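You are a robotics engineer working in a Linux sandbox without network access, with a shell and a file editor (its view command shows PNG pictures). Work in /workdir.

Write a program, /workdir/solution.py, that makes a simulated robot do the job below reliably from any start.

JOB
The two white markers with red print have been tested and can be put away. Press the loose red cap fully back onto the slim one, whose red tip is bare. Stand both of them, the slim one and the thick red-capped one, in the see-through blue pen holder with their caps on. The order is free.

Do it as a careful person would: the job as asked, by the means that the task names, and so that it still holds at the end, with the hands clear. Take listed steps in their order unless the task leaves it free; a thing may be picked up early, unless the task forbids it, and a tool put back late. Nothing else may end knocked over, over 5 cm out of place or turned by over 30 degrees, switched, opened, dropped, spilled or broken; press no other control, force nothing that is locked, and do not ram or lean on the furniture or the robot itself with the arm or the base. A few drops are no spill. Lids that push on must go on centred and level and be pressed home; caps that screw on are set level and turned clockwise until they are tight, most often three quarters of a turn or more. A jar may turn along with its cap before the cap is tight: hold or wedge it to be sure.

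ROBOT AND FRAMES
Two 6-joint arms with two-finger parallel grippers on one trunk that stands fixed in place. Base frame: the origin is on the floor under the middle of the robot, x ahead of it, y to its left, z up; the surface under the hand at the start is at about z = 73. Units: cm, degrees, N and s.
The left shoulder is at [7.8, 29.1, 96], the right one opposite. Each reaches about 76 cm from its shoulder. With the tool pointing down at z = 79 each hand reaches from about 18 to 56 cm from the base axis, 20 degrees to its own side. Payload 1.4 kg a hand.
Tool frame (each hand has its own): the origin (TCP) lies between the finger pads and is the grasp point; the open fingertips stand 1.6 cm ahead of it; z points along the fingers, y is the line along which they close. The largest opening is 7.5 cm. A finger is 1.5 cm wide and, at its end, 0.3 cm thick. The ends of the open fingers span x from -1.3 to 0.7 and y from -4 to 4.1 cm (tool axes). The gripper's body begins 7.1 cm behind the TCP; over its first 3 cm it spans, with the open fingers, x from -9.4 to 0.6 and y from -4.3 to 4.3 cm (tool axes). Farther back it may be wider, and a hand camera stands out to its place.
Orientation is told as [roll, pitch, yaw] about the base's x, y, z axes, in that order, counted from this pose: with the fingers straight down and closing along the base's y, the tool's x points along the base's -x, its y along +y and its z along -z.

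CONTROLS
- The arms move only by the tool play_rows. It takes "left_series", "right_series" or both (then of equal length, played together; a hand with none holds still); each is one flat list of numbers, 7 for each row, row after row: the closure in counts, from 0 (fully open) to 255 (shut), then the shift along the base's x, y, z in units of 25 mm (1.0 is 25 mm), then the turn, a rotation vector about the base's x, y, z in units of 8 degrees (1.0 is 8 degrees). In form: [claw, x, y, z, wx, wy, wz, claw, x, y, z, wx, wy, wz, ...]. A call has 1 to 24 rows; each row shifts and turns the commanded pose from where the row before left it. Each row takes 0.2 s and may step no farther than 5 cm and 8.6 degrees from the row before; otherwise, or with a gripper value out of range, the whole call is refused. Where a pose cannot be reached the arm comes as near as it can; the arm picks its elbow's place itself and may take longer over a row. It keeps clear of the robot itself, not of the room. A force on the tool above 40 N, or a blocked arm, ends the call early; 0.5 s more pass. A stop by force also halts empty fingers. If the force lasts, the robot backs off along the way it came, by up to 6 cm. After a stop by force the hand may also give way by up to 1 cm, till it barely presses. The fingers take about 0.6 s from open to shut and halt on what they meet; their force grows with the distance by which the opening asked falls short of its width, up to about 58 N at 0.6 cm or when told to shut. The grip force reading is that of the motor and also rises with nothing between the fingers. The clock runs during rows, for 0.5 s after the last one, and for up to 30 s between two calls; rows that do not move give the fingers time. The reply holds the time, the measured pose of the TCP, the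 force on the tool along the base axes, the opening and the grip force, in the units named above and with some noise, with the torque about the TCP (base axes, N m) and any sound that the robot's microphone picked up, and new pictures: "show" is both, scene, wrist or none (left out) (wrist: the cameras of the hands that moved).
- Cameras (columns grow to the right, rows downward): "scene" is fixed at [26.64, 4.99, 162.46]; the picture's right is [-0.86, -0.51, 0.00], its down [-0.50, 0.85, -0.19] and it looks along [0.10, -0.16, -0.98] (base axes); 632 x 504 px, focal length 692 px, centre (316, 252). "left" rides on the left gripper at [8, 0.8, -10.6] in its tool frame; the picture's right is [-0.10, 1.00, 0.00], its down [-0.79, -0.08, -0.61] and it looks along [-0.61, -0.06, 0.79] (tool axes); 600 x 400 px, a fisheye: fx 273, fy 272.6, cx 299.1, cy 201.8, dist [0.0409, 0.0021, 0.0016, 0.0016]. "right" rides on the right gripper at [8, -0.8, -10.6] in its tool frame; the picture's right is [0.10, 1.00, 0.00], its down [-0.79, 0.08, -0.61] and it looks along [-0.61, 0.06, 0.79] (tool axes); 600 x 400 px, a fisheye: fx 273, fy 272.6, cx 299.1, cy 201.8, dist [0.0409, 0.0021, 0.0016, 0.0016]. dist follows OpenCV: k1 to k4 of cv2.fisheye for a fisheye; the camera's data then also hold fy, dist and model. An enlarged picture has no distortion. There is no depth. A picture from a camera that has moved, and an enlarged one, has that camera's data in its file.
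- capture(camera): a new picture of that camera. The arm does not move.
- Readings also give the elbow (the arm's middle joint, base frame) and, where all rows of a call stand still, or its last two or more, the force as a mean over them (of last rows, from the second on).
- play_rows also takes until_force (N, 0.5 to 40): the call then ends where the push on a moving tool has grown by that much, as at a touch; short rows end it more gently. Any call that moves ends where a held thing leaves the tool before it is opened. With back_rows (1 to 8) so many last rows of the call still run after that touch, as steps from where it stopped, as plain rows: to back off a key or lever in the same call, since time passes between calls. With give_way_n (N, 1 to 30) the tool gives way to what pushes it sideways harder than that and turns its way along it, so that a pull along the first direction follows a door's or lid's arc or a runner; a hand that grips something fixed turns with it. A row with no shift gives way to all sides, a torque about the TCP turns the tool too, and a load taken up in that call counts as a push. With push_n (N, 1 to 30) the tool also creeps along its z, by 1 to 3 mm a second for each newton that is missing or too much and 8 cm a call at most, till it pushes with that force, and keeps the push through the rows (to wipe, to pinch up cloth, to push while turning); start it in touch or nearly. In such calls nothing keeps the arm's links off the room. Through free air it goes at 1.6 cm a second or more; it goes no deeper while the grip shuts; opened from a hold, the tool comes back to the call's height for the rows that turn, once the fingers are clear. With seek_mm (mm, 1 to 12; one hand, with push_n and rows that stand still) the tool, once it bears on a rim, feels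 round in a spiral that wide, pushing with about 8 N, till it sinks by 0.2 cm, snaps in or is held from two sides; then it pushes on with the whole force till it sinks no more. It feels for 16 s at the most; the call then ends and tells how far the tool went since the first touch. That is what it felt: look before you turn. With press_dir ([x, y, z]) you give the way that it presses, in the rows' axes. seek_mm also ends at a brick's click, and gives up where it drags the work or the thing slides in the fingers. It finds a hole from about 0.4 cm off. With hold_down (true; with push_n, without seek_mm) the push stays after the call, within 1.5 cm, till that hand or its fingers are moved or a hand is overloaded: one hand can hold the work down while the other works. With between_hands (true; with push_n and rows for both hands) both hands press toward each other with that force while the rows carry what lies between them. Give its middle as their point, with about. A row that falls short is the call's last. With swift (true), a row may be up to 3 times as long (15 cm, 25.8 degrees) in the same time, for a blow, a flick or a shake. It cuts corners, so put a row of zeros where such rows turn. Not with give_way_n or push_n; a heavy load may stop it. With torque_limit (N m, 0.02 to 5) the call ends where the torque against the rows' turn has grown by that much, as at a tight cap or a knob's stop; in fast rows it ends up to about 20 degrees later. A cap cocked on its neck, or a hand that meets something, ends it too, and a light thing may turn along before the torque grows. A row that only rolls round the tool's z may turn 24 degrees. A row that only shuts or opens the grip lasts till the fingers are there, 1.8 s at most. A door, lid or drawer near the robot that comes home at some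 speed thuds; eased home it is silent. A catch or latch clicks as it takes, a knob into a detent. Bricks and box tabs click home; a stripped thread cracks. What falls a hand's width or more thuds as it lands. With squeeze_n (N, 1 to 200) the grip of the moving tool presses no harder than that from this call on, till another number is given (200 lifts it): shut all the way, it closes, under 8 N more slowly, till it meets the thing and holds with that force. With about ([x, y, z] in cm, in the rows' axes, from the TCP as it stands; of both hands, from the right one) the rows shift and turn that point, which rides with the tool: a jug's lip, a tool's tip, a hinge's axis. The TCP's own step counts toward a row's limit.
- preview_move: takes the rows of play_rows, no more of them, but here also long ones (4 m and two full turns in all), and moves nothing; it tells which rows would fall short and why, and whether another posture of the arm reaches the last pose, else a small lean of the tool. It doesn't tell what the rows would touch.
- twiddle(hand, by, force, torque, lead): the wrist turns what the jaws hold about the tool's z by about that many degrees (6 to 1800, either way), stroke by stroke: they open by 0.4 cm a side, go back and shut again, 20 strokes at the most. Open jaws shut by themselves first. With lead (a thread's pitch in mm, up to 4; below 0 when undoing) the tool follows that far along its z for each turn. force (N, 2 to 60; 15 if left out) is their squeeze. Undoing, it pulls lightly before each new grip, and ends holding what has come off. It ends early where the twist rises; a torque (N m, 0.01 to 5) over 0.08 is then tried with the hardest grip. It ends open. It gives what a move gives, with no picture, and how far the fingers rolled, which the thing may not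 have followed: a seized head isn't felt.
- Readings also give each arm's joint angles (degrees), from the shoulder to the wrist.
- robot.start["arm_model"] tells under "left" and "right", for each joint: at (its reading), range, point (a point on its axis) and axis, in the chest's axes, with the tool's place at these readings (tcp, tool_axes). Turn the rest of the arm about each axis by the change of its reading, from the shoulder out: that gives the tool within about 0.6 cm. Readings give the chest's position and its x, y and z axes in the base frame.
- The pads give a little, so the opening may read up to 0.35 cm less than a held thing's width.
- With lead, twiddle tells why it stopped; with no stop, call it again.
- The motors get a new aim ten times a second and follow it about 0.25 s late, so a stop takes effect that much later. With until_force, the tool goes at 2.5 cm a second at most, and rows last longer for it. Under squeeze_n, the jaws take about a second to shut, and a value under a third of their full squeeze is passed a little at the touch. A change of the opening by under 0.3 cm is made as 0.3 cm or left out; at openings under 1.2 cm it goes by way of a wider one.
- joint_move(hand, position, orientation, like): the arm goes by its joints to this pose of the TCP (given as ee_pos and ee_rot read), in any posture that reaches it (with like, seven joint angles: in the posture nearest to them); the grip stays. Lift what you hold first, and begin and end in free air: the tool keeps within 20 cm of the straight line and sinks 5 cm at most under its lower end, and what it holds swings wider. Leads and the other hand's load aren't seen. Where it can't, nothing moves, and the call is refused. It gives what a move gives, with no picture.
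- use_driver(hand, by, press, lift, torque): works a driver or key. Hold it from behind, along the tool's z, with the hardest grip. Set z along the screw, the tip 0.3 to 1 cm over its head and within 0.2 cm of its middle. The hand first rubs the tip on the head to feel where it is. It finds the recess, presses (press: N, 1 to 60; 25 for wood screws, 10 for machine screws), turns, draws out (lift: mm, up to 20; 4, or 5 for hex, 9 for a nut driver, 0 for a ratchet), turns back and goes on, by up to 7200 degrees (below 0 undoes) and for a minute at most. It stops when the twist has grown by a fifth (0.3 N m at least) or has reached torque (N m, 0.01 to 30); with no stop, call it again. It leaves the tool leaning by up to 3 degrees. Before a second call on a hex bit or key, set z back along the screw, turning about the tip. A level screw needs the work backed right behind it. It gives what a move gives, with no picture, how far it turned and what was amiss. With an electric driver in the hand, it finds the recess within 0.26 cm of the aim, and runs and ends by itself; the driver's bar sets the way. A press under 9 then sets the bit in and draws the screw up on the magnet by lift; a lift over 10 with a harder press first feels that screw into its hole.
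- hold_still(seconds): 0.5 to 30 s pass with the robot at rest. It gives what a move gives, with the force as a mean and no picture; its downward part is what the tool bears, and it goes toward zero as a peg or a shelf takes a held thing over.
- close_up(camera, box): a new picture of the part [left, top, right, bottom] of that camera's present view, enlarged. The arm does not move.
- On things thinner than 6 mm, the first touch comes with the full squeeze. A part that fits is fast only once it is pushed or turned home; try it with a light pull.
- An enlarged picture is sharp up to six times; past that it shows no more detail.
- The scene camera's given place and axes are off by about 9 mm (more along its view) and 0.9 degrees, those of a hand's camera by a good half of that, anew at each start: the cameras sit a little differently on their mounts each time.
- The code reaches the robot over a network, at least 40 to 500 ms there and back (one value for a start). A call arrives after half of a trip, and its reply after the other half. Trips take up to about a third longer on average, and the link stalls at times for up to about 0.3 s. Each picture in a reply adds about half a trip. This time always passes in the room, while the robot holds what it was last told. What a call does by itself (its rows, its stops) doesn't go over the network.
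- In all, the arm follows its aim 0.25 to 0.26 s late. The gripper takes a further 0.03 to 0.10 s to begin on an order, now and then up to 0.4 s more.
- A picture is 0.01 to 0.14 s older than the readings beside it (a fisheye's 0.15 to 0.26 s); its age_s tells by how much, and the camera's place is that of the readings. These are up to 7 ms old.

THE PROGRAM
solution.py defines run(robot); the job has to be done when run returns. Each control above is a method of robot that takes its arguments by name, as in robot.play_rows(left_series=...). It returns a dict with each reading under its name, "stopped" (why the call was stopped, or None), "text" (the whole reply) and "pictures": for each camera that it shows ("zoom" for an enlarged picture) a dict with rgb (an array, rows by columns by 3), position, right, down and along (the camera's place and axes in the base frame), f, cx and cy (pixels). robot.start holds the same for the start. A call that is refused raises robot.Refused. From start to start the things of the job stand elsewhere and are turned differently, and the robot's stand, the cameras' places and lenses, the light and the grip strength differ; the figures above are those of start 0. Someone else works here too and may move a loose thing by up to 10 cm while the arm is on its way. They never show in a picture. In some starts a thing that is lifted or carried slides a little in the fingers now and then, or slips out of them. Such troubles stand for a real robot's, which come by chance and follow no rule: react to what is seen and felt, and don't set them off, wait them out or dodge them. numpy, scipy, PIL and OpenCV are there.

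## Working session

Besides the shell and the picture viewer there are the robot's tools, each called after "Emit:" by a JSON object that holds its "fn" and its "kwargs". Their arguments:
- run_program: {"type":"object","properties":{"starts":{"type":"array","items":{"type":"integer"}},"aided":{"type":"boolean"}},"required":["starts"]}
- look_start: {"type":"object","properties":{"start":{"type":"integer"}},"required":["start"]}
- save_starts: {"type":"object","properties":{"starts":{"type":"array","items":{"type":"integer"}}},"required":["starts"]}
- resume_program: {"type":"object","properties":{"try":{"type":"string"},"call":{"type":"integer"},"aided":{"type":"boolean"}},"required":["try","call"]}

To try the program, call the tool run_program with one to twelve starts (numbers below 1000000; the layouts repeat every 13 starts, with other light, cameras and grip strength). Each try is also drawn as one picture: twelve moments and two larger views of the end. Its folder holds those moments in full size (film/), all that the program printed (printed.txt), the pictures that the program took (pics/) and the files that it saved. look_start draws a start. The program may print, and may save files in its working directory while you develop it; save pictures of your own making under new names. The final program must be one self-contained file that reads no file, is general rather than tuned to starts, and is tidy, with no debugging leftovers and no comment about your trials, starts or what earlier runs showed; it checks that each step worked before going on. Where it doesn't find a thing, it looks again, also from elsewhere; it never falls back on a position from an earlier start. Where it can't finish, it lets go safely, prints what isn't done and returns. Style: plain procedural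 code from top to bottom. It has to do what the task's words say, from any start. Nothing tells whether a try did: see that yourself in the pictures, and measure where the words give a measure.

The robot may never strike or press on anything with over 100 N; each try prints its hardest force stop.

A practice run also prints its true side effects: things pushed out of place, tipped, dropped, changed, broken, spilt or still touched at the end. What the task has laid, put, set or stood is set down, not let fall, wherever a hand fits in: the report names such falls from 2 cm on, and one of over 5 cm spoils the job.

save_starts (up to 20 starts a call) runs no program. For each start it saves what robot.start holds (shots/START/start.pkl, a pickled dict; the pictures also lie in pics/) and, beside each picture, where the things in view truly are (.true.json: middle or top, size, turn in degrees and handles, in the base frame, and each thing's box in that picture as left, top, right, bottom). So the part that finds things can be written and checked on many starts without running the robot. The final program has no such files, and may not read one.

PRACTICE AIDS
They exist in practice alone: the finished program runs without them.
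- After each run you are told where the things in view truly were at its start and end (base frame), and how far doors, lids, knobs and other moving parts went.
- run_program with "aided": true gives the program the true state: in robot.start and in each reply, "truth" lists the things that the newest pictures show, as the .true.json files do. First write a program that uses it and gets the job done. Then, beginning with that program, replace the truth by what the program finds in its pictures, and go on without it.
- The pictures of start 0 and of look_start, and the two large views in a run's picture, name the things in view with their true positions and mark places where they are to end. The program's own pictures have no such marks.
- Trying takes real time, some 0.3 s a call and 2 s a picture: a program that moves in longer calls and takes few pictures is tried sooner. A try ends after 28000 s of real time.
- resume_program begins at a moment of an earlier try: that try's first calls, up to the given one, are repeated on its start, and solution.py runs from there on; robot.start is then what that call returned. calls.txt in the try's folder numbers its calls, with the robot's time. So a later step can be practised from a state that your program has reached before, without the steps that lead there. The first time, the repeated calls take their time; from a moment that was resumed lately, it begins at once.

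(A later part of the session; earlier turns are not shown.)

```bash
cd /workdir && ./build.sh && wc -l solution.py src/*.py && cat build.sh && cat src/a_base.py src/dbg.py
```

```text
1729 solution.py
  1729 solution.py
   125 src/a_base.py
   376 src/b_vision.py
   361 src/c_motion.py
   160 src/d_look.py
    68 src/dbg.py
   187 src/e_plan.py
   389 src/f_job.py
    63 src/g_run.py
  3458 total
#!/bin/bash
cd /workdir; cat src/a_base.py src/dbg.py src/b_vision.py src/c_motion.py src/d_look.py src/e_plan.py src/f_job.py src/g_run.py $@ > solution.py; python3 -m py_compile solution.py && wc -l solution.py
"""Cap the slim red marker, then stand it and the thick red marker in the blue pen holder."""
import cv2
import numpy as np
from scipy.spatial.transform import Rotation

UP = np.array([0.0, 0.0, 1.0])
DOWN = np.diag([-1.0, 1.0, -1.0])
HANDS = ("left", "right")
JOINTS = [0, 1, 3, 4, 5, 6]
SLACK = np.array([0.4, 1.0, 0.9, 0.8, 0.4, 0.3])  # degrees of aim that friction takes from a joint that turns back
STIFFNESS = np.array([80.0, 80.0, 80.0, 10.0, 10.0, 10.0])  # of the joints, N m per radian
DESK = 73.0
PLATE_EDGE, PLATE_TOP = 18.5, 85.0  # the plate that the arms stand on, with room to spare
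RIGHT_LIMIT = -41.5  # the hands stay left of this, off the wall
HOLDER_RADIUS, RIM, HOLDER_FLOOR = 4.45, DESK + 10.9, DESK + 0.4
SPOKES, SPOKE_LENGTH = np.array([0.0, 90.0, 174.3, 264.7]), 4.2  # the top edges of the holder's dividers
CAP_LENGTH, CLIP = 4.3, 1.3  # the pocket clip begins this far from the cap's mouth
CLEAR, SHOULDER, NECK, NIB = 8.7, 9.3, 10.5, 12.7  # slim marker, cm from its butt; CLEAR is just past the fingers

# Round things as pieces (from, to, radius at from, radius at to, colour), butt or mouth first.
RED, PALE, EITHER = 0, 1, 2
SLIM_BODY = [(0.0, 0.45, 0.57, 0.57, PALE), (0.45, 8.7, 0.65, 0.65, EITHER), (8.7, SHOULDER, 0.65, 0.65, PALE)]
SHAPES = {
    "bare": SLIM_BODY + [(SHOULDER, 9.7, 0.47, 0.47, PALE), (9.7, 9.95, 0.52, 0.52, PALE), (9.95, NECK, 0.47, 0.47, PALE),
                         (NECK, 11.3, 0.47, 0.31, PALE), (11.3, 11.83, 0.31, 0.3, PALE), (11.83, NIB, 0.14, 0.1, RED)],
    "slim": SLIM_BODY + [(SHOULDER, SHOULDER + CAP_LENGTH, 0.69, 0.635, RED)],
    "thick": [(0.0, 0.6, 0.77, 0.77, PALE), (0.6, 3.0, 0.84, 0.84, EITHER), (3.0, 9.4, 0.84, 0.84, PALE),
              (9.4, 13.85, 0.89, 0.825, RED)],
    "cap": [(0.0, CAP_LENGTH, 0.69, 0.635, RED)],
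}
LENGTH = {name: pieces[-1][1] for name, pieces in SHAPES.items()}
RADIUS = {"bare": 0.65, "slim": 0.65, "thick": 0.85, "cap": 0.66}

# The edge of a fully open finger as the hand's camera sees it, in the tool frame.
FINGER = np.array([(0.85, 5.73, -4.81), (0.9, 4.32, -1.61), (0.88, 3.88, 1.03), (0.72, 3.68, 1.21),
                   (-0.25, 3.63, 1.04), (-1.99, 3.67, -0.86), (-4.0, 3.78, -3.32)])

# How well an outline has to fit a picture, from 0 to 1.
SURE, FOUND, SEEN, AS_EXPECTED, PARTLY_HIDDEN = 0.7, 0.6, 0.45, 0.3, 0.22

ROUNDS, TRIES = 2, 6  # through the whole job, and for each step in a round

state = {}


# ---------------------------------------------------------------- geometry

def unit(v):
    v = np.asarray(v, float)
    return v / (np.linalg.norm(v, axis=-1, keepdims=True) + 1e-12)


def turn(axis, degrees):
    return Rotation.from_rotvec(unit(axis) * np.radians(degrees)).as_matrix()


def turn_vector(R):
    return np.degrees(Rotation.from_matrix(R).as_rotvec())


def heading(degrees):
    a = np.radians(degrees)
    return np.stack([np.cos(a), np.sin(a), np.zeros_like(a)], -1)


def azimuth(v):
    return float(np.degrees(np.arctan2(v[1], v[0])))


def angle(a, b):
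    return float(np.degrees(np.arccos(np.clip(unit(a) @ unit(b), -1, 1))))


def across(v, axis):
    """The part of v that is square to the unit vector axis."""
    return v - axis * np.sum(v * axis, -1, keepdims=True)


def frame(axis, normal):
    """Columns: the axis, the normal made square to it, and the third direction."""
    normal = unit(across(np.asarray(normal, float), axis))
    return np.c_[axis, normal, np.cross(axis, normal)]


def aligning(a, b):
    """The least rotation that takes direction a to direction b."""
    return turn(np.cross(a, b) + 1e-12, angle(a, b))


def ramp(v, low, high):
    return np.clip((v - low) / (high - low), 0, 1)


def segment_distance(points, a, b):
    t = np.clip((points - a) @ (b - a) / ((b - a) @ (b - a) + 1e-9), 0, 1)
    return np.linalg.norm(points - a - t[..., None] * (b - a), axis=-1)


def make_thing(name, foot, axis, score=1.0):
    return {"name": name, "foot": np.array(foot, float), "axis": unit(axis), "score": score}


def along(thing, s):
    return thing["foot"] + thing["axis"] * s


def middle(thing):
    return along(thing, LENGTH[thing["name"]] / 2)


def ends(thing):
    return [thing["foot"], along(thing, LENGTH[thing["name"]])]


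def stands(thing):
    return abs(thing["axis"][2]) > 0.7


def to_base(thing, pose):
    return dict(thing, foot=pose[0] + pose[1] @ thing["foot"], axis=pose[1] @ thing["axis"])


def to_tool(thing, pose):
    return dict(thing, foot=pose[1].T @ (thing["foot"] - pose[0]), axis=pose[1].T @ thing["axis"])


np.set_printoptions(precision=2, suppress=True, linewidth=200)
import re
VERBOSE = [0]
FITDIR = [""]
def debug(*a):
    with open("log.txt" if not FITDIR[0] else "/dev/stdout", "a") as f:
        print(f"[{state['reply']['time']:.0f}|{state.get('calls', 0)}]", *[np.round(x, 2) if isinstance(x, (float, np.floating)) else re.sub(r"(\d\.\d\d)\d+", r"\1", re.sub(r"np.float64|array|'|\n *", "", str(x))) for x in a], file=f)
def debug_count(reply=None):
    state["calls"] = state.get("calls", 0) + 1
    if reply is not None:
        state["truth"] = reply.get("truth", [])
def debug_reply(hand, r):
    debug_count()
    if r["stopped"]:
        debug("STOP", r["stopped"])
    if state["calls"] == 1:
        debug("KEYS", list(r))
    extra = [l for l in r["text"].split("\n") if not l.startswith(("time", "left_", "right_", "stops so far", "chest", "left joints", "right joints"))]
    if extra:
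        debug("TEXT", extra)
    if VERBOSE[0]:
        p, R = hand_pose(hand); pc, Rc = state["aim"][hand]
        debug("   ", hand, p, "lag", p - pc, turn_vector(R @ Rc.T), "F", np.array(r[hand + "_ft_force"]), "gap", r[hand + "_finger_gap"])
def debug_verbose(v):
    VERBOSE[0] = v
def show(t):
    return t and f"{t['name']} mid {middle(t)} axis {t['axis']} score {t['score']:.2f}"
def debug_fit(view, things, tag):
    im = np.ascontiguousarray(view["rgb"][:, :, ::-1]).copy()
    im = np.clip(im.astype(float) * min(2.0, 130 / view["level"]), 0, 255).astype(np.uint8)
    for t in things:
        if "top" in t:
            pts = t["top"] + cross_marks() @ (aligning(UP, t["axis"]) @ turn(UP, t["spin"])).T
        else:
            pr = outline(t["name"], 0.3)
            c = t["foot"] + pr[:, :1] * t["axis"]; d = unit(c - view["position"]); n = unit(np.cross(t["axis"], d)); f = np.cross(t["axis"], n)
            away = np.where((pr[:, 5] > 0) | (pr[:, 3] * (d @ t["axis"]) > 0), 1, -1)
            pts = c + pr[:, 1:2] * (pr[:, 2:3] * n + (np.abs(pr[:, 3]) * away)[:, None] * f)
        for u, v in project(view, pts):
            if abs(u) < 5000 and abs(v) < 5000:
                cv2.circle(im, (int(u * 16), int(v * 16)), 18, (0, 255, 0), -1, cv2.LINE_AA, 4)
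    n = FITDIR[1] = FITDIR[1] + 1
    cv2.putText(im, f"{n} c{state.get('calls', 0)} " + tag + " " + " ".join(f"{t['score']:.2f}" for t in things), (5, im.shape[0] - 8), 0, 0.8, (0, 255, 255), 2)
    cv2.imwrite(f"{FITDIR[0]}fit_{n:03d}_{tag}.jpg", im)
FITDIR.append(0)
def debug_truth(*names):
    short = {"red ink permanent marker": "thick", "red ink slim permanent marker": "slim", "slim permanent marker cap": "cap", "pen holder": "holder"}
    out = [f"{short[t['name']]} {t['centre']} y{t['yaw']:.0f} t{t['tilt']}" for t in state.get("truth", []) if t["name"] in short and any(n in t["name"] for n in names) and "centre" in t and (t["centre"][0] < 58.5 or "cap" not in t["name"])]
    if out:
        debug("TRUTH", "; ".join(out))
def debug_save(tag, **more):
    import pickle
    keep = {k: v for k, v in state.items() if k not in ("robot", "view", "reply", "truth")}
    pickle.dump(dict(keep, **more), open(f"state_{state.get('calls', 0):03d}_{tag}.pkl", "wb"))

EDGES = [None]
def debug_edges(*a):
    EDGES[0] = a

def debug_args(view, *a):
    import pickle
    if not FITDIR[0]:
        pickle.dump((np.array(view["position"]), float(view["cx"]), float(view["f"]), int(view["rgb"][::7, ::7].astype(int).sum()), a), open(f"arg_{FITDIR[1] + 1:03d}.pkl", "wb"))
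def debug_steer(hand, pose, start):
    if VERBOSE[0] >= 0:
        p, R = hand_pose(hand)
        debug("      steer", hand[0], "by", pose[0] - start[0], "off", p - pose[0], round(float(np.linalg.norm(turn_vector(R @ pose[1].T))), 1), "lag", state["aim"][hand][0] - p, "w", np.round(np.diff(state["slack"][hand], axis=0)[0], 1), "Fz", state["reply"][hand + "_ft_force"][2])
```

```bash
cd /workdir && cat src/b_vision.py
```

```text
# ---------------------------------------------------------------- pictures

def camera_axes(view):
    return np.array([view["right"], view["down"], view["along"]], float)


def project(view, points):
    c = (np.asarray(points, float) - view["position"]) @ camera_axes(view).T
    x, y, z = c[..., 0], c[..., 1], c[..., 2]
    if view.get("model") == "fisheye":
        r = np.hypot(x, y) + 1e-9
        t = np.arctan2(r, z)
        k, t2 = view["dist"], t * t
        scale = t * (1 + t2 * (k[0] + t2 * (k[1] + t2 * (k[2] + t2 * k[3])))) / r
    else:
        scale = 1 / np.maximum(z, 1e-3)
    return np.stack([view["cx"] + view["f"] * scale * x, view["cy"] + view.get("fy", view["f"]) * scale * y], -1)


def on_plane(view, pixel, height):
    """Where the ray through a pixel meets the level plane at that height; None if it does not."""
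    x, y = (pixel[0] - view["cx"]) / view["f"], (pixel[1] - view["cy"]) / view.get("fy", view["f"])
    ray = np.array([x, y, 1.0])
    if view.get("model") == "fisheye":
        r = np.hypot(x, y) + 1e-9
        t = r
        for _ in range(5):
            t = r / np.polyval([*view["dist"][::-1], 1], t * t)
        ray = np.array([x / r * np.sin(t), y / r * np.sin(t), np.cos(t)])
    ray = unit(ray @ camera_axes(view))
    if ray[2] > -0.2:
        return None
    return view["position"] + ray * (height - view["position"][2]) / ray[2]


def in_picture(view, points, border=0):
    pixels = project(view, points)
    size = np.array(view["rgb"].shape[1::-1])
    return np.all((pixels >= border) & (pixels <= size - 1 - border), -1)


def make_view(picture):
    """A picture with its maps: kind (red, pale, either), tone (brightness, two hues), blue, its sheen, and wood."""
    view = dict(picture, position=np.array(picture["position"], float), blurred={})
    r, g, b = cv2.split(cv2.GaussianBlur(picture["rgb"].astype(np.float32), (0, 0), 0.6))
    wood = (b < 0.6 * g) & (r > 0.95 * g) & (r < 1.75 * g) & (r > 25)
    level = float(np.median(r[wood])) if wood.mean() > 0.03 else 90.0
    red = ramp((r - g - 0.6 * np.maximum(g - b, 0) - 1.8 * np.maximum(b - g, 0)) / (r + 12), 0.12, 0.34)
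    pale = ramp(np.minimum(b, r * 1.25) / (np.maximum(r, b / 1.25) + 5), 0.45, 0.75) * ramp(g / level, 0.35, 0.7)
    pale *= (1 - red) * ramp(r / (g + 5), 1.65, 1.35)
    teal = ramp((b - r) / (b + 25), 0.05, 0.17) * ramp((g - r) / (b + 25), 0.02, 0.1) * ramp(g / (b + 1), 0.55, 0.68)
    view["kind"] = np.dstack([red, pale, np.minimum(red + pale, 1)])
    view["tone"] = np.dstack([np.log(r + g + 25), 1.5 * np.log((b + 20) / (g + 20)), 1.5 * np.log((r + 20) / (g + 20))])
    view["blue"] = teal
    view["sheen"] = np.log(15 + np.minimum(np.minimum(b, 1.4 * g), 0.6 * b + 3 * np.maximum(b - r, 0)))
    view["wood"] = wood.astype(np.float32)
    view["level"] = level
    return view


def pixel_size(view, point):
    """Centimetres to a pixel at that point."""
    offset = point - view["position"]
    if view.get("model") == "fisheye":
        return np.linalg.norm(offset) / view["f"]
    return abs(offset @ view["along"]) / view["f"]


def sample(view, maps, points, blur):
    """The values of these maps at points in space, blurred by so many pixels."""
    step = int(np.clip(np.round(2 * np.log2(max(blur, 0.1))), -2, 9))
    pixels = project(view, points).astype(np.float32)
    values = []
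    for name in maps:
        if (name, step) not in view["blurred"]:
            view["blurred"][name, step] = cv2.GaussianBlur(view[name].astype(np.float32), (0, 0), 2 ** (step / 2))
        values.append(cv2.remap(view["blurred"][name, step], pixels[..., 0], pixels[..., 1], cv2.INTER_LINEAR,
                                borderMode=cv2.BORDER_REPLICATE))
    return values


def level_grid(xs, ys, height):
    x, y = np.meshgrid(xs, ys, indexing="ij")
    return np.dstack([x, y, np.full(x.shape, height)])


def optimise(score, spread, bands, first, prior=0.004):
    """Maximise score(offsets, band) by narrowing a cloud of guesses, band by band."""
    rng = np.random.default_rng(0)
    spread = np.asarray(spread, float)
    n = len(spread)
    mean, root = np.zeros(n), np.eye(n)
    for i, band in enumerate(bands):
        for j in range(7 if i < len(bands) - 1 else 11):
            z = mean + rng.standard_normal((first if i + j == 0 else 220, n)) @ root.T
            z[0] = mean
            best = z[np.argsort(prior * np.sum(z * z, 1) - score(z * spread, band))[:24]]
            offsets = best - (mean if i + j else best[:6].mean(0))
            covariance = offsets.T @ offsets / len(best)
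            if i + j:
                covariance = 0.75 * covariance + 0.25 * root @ root.T
            mean, root = best[:12 if i + j else 6].mean(0), np.linalg.cholesky(covariance + 1e-8 * np.eye(n))
        root = root * 1.5
    return mean * spread, float(score(mean[None] * spread, bands[-1])[0])


def mount_error(view, pose):
    """How far a hand's camera sits from its given place, in the tool frame, by where it sees the dark open fingers."""
    edge = np.concatenate([a + (b - a) * (np.arange(8)[:, None] + 0.5) / 8 for a, b in zip(FINGER, FINGER[1:])])
    ways, mirror = np.repeat(np.diff(FINGER, axis=0), 8, 0), np.array([1, -1, 1])
    points = pose[0] + np.r_[edge, edge * mirror] @ pose[1].T
    outward = unit(np.cross(points - view["position"], np.r_[ways, -ways * mirror] @ pose[1].T))
    pixel = pixel_size(view, pose[0])

    def contrast(x, band):
        shifted = points - (x @ pose[1].T)[:, None]
        outer, inner = (sample(view, ["rgb"], shifted + side * band * outward, 0.5 * band / pixel)[0].sum(-1) for side in (1, -1))
        return np.mean((outer - inner) / (outer + inner + 30), 1)

    error, score = optimise(contrast, [0.4] * 3, [0.4, 0.2, 0.1, 0.06], 800, 0.001)
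    debug("mount", error, score)
    return error if score > 0.25 else np.zeros(3)


# ---------------------------------------------------------------- markers and the cap in a picture

def outline(name, spacing):
    """Probes on a shape's outline: s, radius, sideways part, part along the axis, colour, is a seam, weight."""
    pieces = SHAPES[name]
    probes = []
    for s0, s1, r0, r1, colour in pieces:
        n = max(1, int(round((s1 - s0) / spacing)))
        weight = (s1 - s0) / n * (2 if r0 < 0.2 else 1)
        for t in (np.arange(n) + 0.5) / n:
            probes += [(s0 + t * (s1 - s0), r0 + t * (r1 - r0), side, 0, colour, 0, weight) for side in (-1, 1)]
    rims = [(0.0, pieces[0][2], -1, pieces[0][4], 0), (pieces[-1][1], pieces[-1][3], 1, pieces[-1][4], 0)]
    if len(pieces) > 1:
        rims.append((pieces[-1][0], pieces[-1][2], -1, RED, 1))
    for s, radius, way, colour, seam in rims:
        for a in np.radians([-40, -15, 15, 40]):
            probes.append((s, radius, np.sin(a), way * np.cos(a), colour, seam, 0.35 if radius < 0.2 or name == "cap" else 0.7))
    return np.array(probes)


def outline_points(view, probes, feet, axes):
    """For each guess and each probe: the point on the outline as this camera sees it, and the way out there."""
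    s, radius, side, end, _, seam = (probes[:, i][None, :, None] for i in range(6))
    axes = axes[:, None]
    centres = feet[:, None] + axes * s
    rays = unit(centres - view["position"])
    sideways = unit(np.cross(axes, rays))
    away = np.where((seam > 0) | (end * np.sum(axes * rays, -1, keepdims=True) > 0), 1, -1)
    points = centres + radius * (side * sideways + np.abs(end) * away * np.cross(axes, sideways))
    flat = np.where(end == 0, 1, np.abs(np.sum(axes * rays, -1, keepdims=True)))
    return points, unit(flat * side * sideways + end * np.cross(rays, sideways))


def outline_scores(view, probes, feet, axes, band):
    """For each guess and each probe: is there an edge, with the thing's colour on its inner side?"""
    points, normals = outline_points(view, probes, feet, axes)
    pixel = pixel_size(view, points[0].mean(0))
    band = max(band, 1.2 * pixel)
    depth = np.minimum(band, np.maximum(probes[:, 1], 0.3 * np.abs(probes[:, 3])))[:, None]
    inner, inner_tone = sample(view, ("kind", "tone"), points - normals * depth, 0.5 * band / pixel)
    outer, outer_tone = sample(view, ("kind", "tone"), points + normals * band, 0.5 * band / pixel)
    index, colour = np.arange(len(probes)), probes[:, 4].astype(int)
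    inner, outer = inner[:, index, colour], outer[:, index, colour]
    step = np.maximum(np.linalg.norm(inner_tone - outer_tone, axis=-1) - 0.08, 0)
    edge = step / (step + 0.25) * np.where(colour == RED, 0.7 * inner, 0.35 + 0.55 * inner)
    return edge + (1 - edge) * np.maximum(inner - outer, 0)


def snap_to_edges(view, probes, placed, x, spread):
    """Refine the offsets x by least squares on the picture's nearest edges, with the spread as what was known before."""
    for _ in range(3):
        nudged = x + np.r_[np.zeros((1, len(x))), np.diag(0.01 * spread)]
        points, normals = outline_points(view, probes, *placed(nudged))
        pixel = pixel_size(view, points[0].mean(0))
        reach = max(0.13, 3 * pixel)
        steps = np.linspace(-reach, reach, 25)
        profile = sample(view, ["rgb"], points[0][:, None] + normals[0][:, None] * steps[:, None], 0.012 / pixel + 0.5)[0]
        slope = np.linalg.norm(np.gradient(profile, axis=1), axis=-1) * np.cos(steps / reach)
        peak = np.maximum(slope - 0.65 * slope.max(1, keepdims=True), 0) + 1e-9
        misses = peak @ steps / peak.sum(1)
        trust = probes[:, 6] / probes[:, 6].sum() * outline_scores(view, probes, *placed(x[None]), 0.12)[0]
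        # The last unknown is by how much all edges seem to lie too far out.
        slopes = np.c_[100 * np.sum((points[1:] - points[0]) * normals[0], -1).T, np.full(len(probes), 0.012)]
        before, step, noise = np.r_[x / (spread + 1e-9), 0], np.zeros(len(x) + 1), 0.015 + 0.4 * pixel
        for _ in range(5):
            weights = 12 * trust / (noise ** 2 + 0.5 * (misses - slopes @ step) ** 2)
            step = np.linalg.solve(slopes.T * weights @ slopes + np.eye(len(step)), slopes.T * weights @ misses - before)
        x = x + step[:-1] * spread
    debug_edges(probes, misses - slopes[:, :-1] @ step[:-1], trust)
    return x


def fit_thing(view, guess, shift, swing, bands, normal=None, span=None, pivot=None):
    """Fit a shape to a picture, or only its part within span.

    shift: the spread of its place (cm) along its axis, along normal and square to both;
    swing: the spread of its axis (degrees) in the last two directions, about pivot. normal is level if left out."""
    debug_args(view, guess, shift, swing, bands, normal, span, pivot)
    name, axis = guess["name"], guess["axis"]
    span = span or (0, LENGTH[name])
    probes = outline(name, (span[1] - span[0]) / 26)
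    keep = (probes[:, 0] >= span[0]) & (probes[:, 0] <= span[1])
    shown = keep & in_picture(view, guess["foot"] + probes[:, :1] * axis, 3)
    if probes[shown, 6].sum() < 0.4 * probes[keep, 6].sum():
        return dict(guess, score=0.0)
    probes = probes[shown]
    weights = probes[:, 6] / probes[:, 6].sum()
    pivot = pivot or weights @ probes[:, 0]
    if normal is None:
        normal = [0, 1, 0] if stands(guess) else np.cross(UP, axis)
    directions, spread = frame(axis, normal).T, np.array([*shift, *swing], float)

    def placed(x):
        axes = unit(axis + np.radians(x[:, 3:]) @ directions[1:])
        return along(guess, pivot) + x[:, :3] @ directions - pivot * axes, axes

    def scores(x, band):
        return outline_scores(view, probes, *placed(x), band) @ weights

    x, score = optimise(scores, spread, bands, 1500 if max(shift) < 1 else 4000)
    snapped = snap_to_edges(view, probes, placed, x, spread)[None]
    feet, axes = placed(snapped if scores(snapped, bands[-1])[0] > 0.75 * score else x[None])
    debug_fit(view, [make_thing(name, feet[0], axes[0], score)], name)
    return make_thing(name, feet[0], axes[0], score)


def best_swing(view, guess, centre, normal):
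    """The guess swung about the line through centre along normal, to where it fits the picture best."""
    probes = outline(guess["name"], 0.5)
    degrees, slides = map(np.ravel, np.meshgrid(np.arange(-100, 101, 2.0), [-0.6, 0, 0.6]))
    turns = Rotation.from_rotvec(np.outer(np.radians(degrees), normal))
    axes = turns.apply(guess["axis"])
    feet = centre + turns.apply(guess["foot"] - centre) + slides[:, None] * axes
    weights = probes[:, 6] * in_picture(view, feet[:, None] + axes[:, None] * probes[:, :1], 3)
    best = np.argmax(np.sum(outline_scores(view, probes, feet, axes, 0.25) * weights, 1) / (weights.sum(1) + 4))
    return dict(guess, foot=feet[best], axis=axes[best])


def fit_upright_marker(view, guess):
    """Fit a marker that hangs by its cap: first the red seam, then the white body, which may hardly stand out."""
    seam = SHAPES[guess["name"]][-1][0]
    normal = np.cross(UP, along(guess, seam) - view["position"])
    cap = fit_thing(view, guess, [1.3, 1.6, 0.0], [1, 0], [0.8, 0.45, 0.25, 0.12], normal, (seam, seam + 1.5))
    guess = dict(guess, foot=along(cap, seam) - seam * guess["axis"])
    marker = fit_thing(view, guess, [0.08, 0.06, 0.6], [3.5, 1], [0.16, 0.12, 0.08], normal, (0, seam + 1.5), seam)
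    debug("   seam", cap["score"], "body", marker["score"])
    return dict(marker, score=cap["score"])


def mouth_first(view, cap):
    """The lying cap with its axis from the wider end, its mouth, to the closed one."""
    sideways = unit(np.cross(cap["axis"], middle(cap) - view["position"]))
    radii = np.linspace(0.45, 0.85, 41)
    widths = []
    for stations in (np.linspace(0.1, 0.25, 5), CAP_LENGTH - np.linspace(0.1, 0.25, 5)):
        lines = [along(cap, stations[:, None, None]) + side * sideways * radii[:, None] for side in (-1, 1)]
        slopes = [np.linalg.norm(np.gradient(sample(view, ["tone"], line, 1)[0][..., 1:].mean(0), axis=0), axis=-1) for line in lines]
        widths.append(sum(radii[np.argmax(slope)] for slope in slopes))
    debug("   widths", widths)
    return cap if widths[0] >= widths[1] else dict(cap, foot=along(cap, CAP_LENGTH), axis=-cap["axis"])


def clip_direction(view, cap):
    """The way from a standing cap's axis to its clip, whose top shows as a red speck with two sharp sides."""
    ring = heading(np.arange(0, 360, 3.0))
    points = along(cap, 3.9) + np.linspace(0.65, 0.95, 9)[:, None, None] * ring
    red = sample(view, ["rgb"], points, 0.02 / pixel_size(view, cap["foot"]))[0] @ [1, -1, 0]
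    rise = np.roll(red, -1, 1) - np.roll(red, 1, 1)
    return ring[np.argmax(np.maximum(np.minimum(np.roll(rise, 5, 1), -np.roll(rise, -5, 1)), 0).mean(0))]


def red_spots(view, height):
    """Places at that height where the picture shows something red, the largest first."""
    _, _, stats, centres = cv2.connectedComponentsWithStats((view["kind"][..., RED] > 0.55).astype(np.uint8))
    spots = []
    for i in 1 + np.argsort(-stats[1:, 4]):
        point = on_plane(view, centres[i], height)
        if point is not None and 12 < point[0] < 75 and abs(point[1]) < 50:
            if stats[i, 4] >= 2 and 0.06 < stats[i, 4] * pixel_size(view, point) ** 2 < 16:
                spots.append(point)
    return spots[:14]


def rough_guesses(view, name, standing):
    """Likely places of a thing on the desk, one for each red spot, the best first."""
    probes = outline(name, 0.7)
    weights = probes[:, 6] / probes[:, 6].sum()
    guesses = []
    for spot in red_spots(view, DESK + (CAP_LENGTH / 2 if standing else RADIUS[name])):
        if standing:
            feet = spot + level_grid(np.linspace(-1, 1, 9), np.linspace(-1, 1, 9), -CAP_LENGTH / 2).reshape(-1, 3)
            axes = np.tile(UP, (len(feet), 1))
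        else:
            a, s, d = map(np.ravel, np.meshgrid(np.arange(0, 360, 5.0), np.arange(0.2, LENGTH[name], 0.6), [-0.2, 0.2]))
            axes = heading(a)
            feet = spot - axes * s[:, None] + heading(a + 90) * d[:, None]
        scores = outline_scores(view, probes, feet, axes, 0.4) @ weights
        best = int(np.argmax(scores))
        guesses.append(make_thing(name, feet[best], axes[best], float(scores[best])))
    distinct = []
    for guess in sorted(guesses, key=lambda g: -g["score"]):
        if all(np.linalg.norm(middle(guess) - middle(other)) > 1.5 for other in distinct):
            distinct.append(guess)
    return distinct


# ---------------------------------------------------------------- the holder and the free desk in a picture

def blue_spots(view):
    """Places where the picture shows much of the holder's blue, the bluest first."""
    grid = level_grid(np.arange(15, 80, 0.5), np.arange(-45, 45, 0.5), RIM - 2)
    blue = sample(view, ["blue"], grid, 0.5)[0] * in_picture(view, grid)
    density = cv2.GaussianBlur(blue, (0, 0), 4)
    peaks = np.argwhere((density == cv2.dilate(density, np.ones((17, 17)))) & (density > 0.05))
    return [grid[i, j] + 2 * UP for i, j in sorted(peaks, key=lambda at: -density[tuple(at)])[:3]]


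def cross_marks():
    """Points on the dividers' top edges, from the middle of the holder's rim."""
    spokes = [heading(a) * r for a in SPOKES for r in np.linspace(0.7, 3.8, 8)]
    return np.array(spokes + [heading(a + side) * SPOKE_LENGTH for a in SPOKES for side in (-8, -5, 5, 8)])


def fit_holder(view, centre, reach, doubt, known_spin=None):
    """The middle of the holder's rim, its turn and its axis, from the thin blue lines of the dividers' top edges.

    doubt: the spread of the camera's tilt (degrees)."""
    debug_args(view, centre, reach, doubt, known_spin)
    pixel, marks = pixel_size(view, centre), cross_marks()
    disc = cv2.getStructuringElement(cv2.MORPH_ELLIPSE, (max(5, int(0.45 / pixel) | 1),) * 2)
    lines = ramp(cv2.morphologyEx(view["sheen"], cv2.MORPH_TOPHAT, disc), 0.02, 0.1) * cv2.dilate(view["blue"], disc)
    view = dict(view, lines=np.pad(lines[1:-1, 1:-1], 1), blurred={})

    def match(points, band):
        return np.tanh(2.5 * np.sqrt(band / 0.05) * sample(view, ["lines"], points, band / pixel)[0]).mean(1)

    offsets = np.arange(-reach, reach, 0.25)
    grid = level_grid(centre[0] + offsets, centre[1] + offsets, RIM).reshape(-1, 3)
    spins = np.arange(0, 90, 4.0) if known_spin is None else known_spin + np.arange(-12, 13, 4.0)
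    scores = np.array([match(grid[:, None] + marks[:32] @ turn(UP, spin).T, 0.1) for spin in spins])
    starts, best = [], None
    for _ in range(3):
        i, j = np.unravel_index(np.argmax(scores), scores.shape)
        starts += [(grid[j], spins[i] + quarter) for quarter in ((0, 90, 180, 270) if known_spin is None else [0])]
        scores[:, np.linalg.norm(grid - grid[j], axis=1) < 0.7] = 0
    for top, spin in starts:
        shifts = np.array([[1, 0, 0], [0, 1, 0], unit(top - view["position"])])

        def score(x, band):
            R = Rotation.from_rotvec(np.radians(x[:, 3:])).as_matrix() @ turn(UP, spin)
            points = (top + x[:, :3] @ shifts)[:, None] + marks @ R.transpose(0, 2, 1)
            return (match(points, band) + sample(view, ["lines"], points, 1.5 * band / pixel)[0].mean(1)) / 1.9

        x, value = optimise(score, [0.2, 0.2, 2, doubt, doubt, 3], [0.2, 0.1, 0.05], 800)
        if best is None or value > best["score"]:
            best = {"top": top + x[:3] @ shifts, "spin": spin + x[5], "score": value,
                    "axis": Rotation.from_rotvec(np.radians([x[3], x[4], 0])).apply(UP)}
    debug_fit(view, [best], "holder")
    return best


def free_desk(view, things):
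    """For cells of half a centimetre, the distance to the nearest one that is neither bare desk nor one of these things."""
    wood = view["wood"].copy()
    for thing in things:
        a, b = project(view, ends(thing)).astype(int).tolist()
        cv2.line(wood, a, b, 1.0, int(3.4 / pixel_size(view, thing["foot"])))
    grid = level_grid(np.arange(0, 80, 0.5), np.arange(-50, 50, 0.5), DESK)
    bare = sample({**view, "wood": wood, "blurred": {}}, ["wood"], grid, 0.4 / pixel_size(view, grid[70, 100]))[0] > 0.5
    return 0.5 * cv2.distanceTransform((bare & in_picture(view, grid)).astype(np.uint8), cv2.DIST_L2, 5)
```

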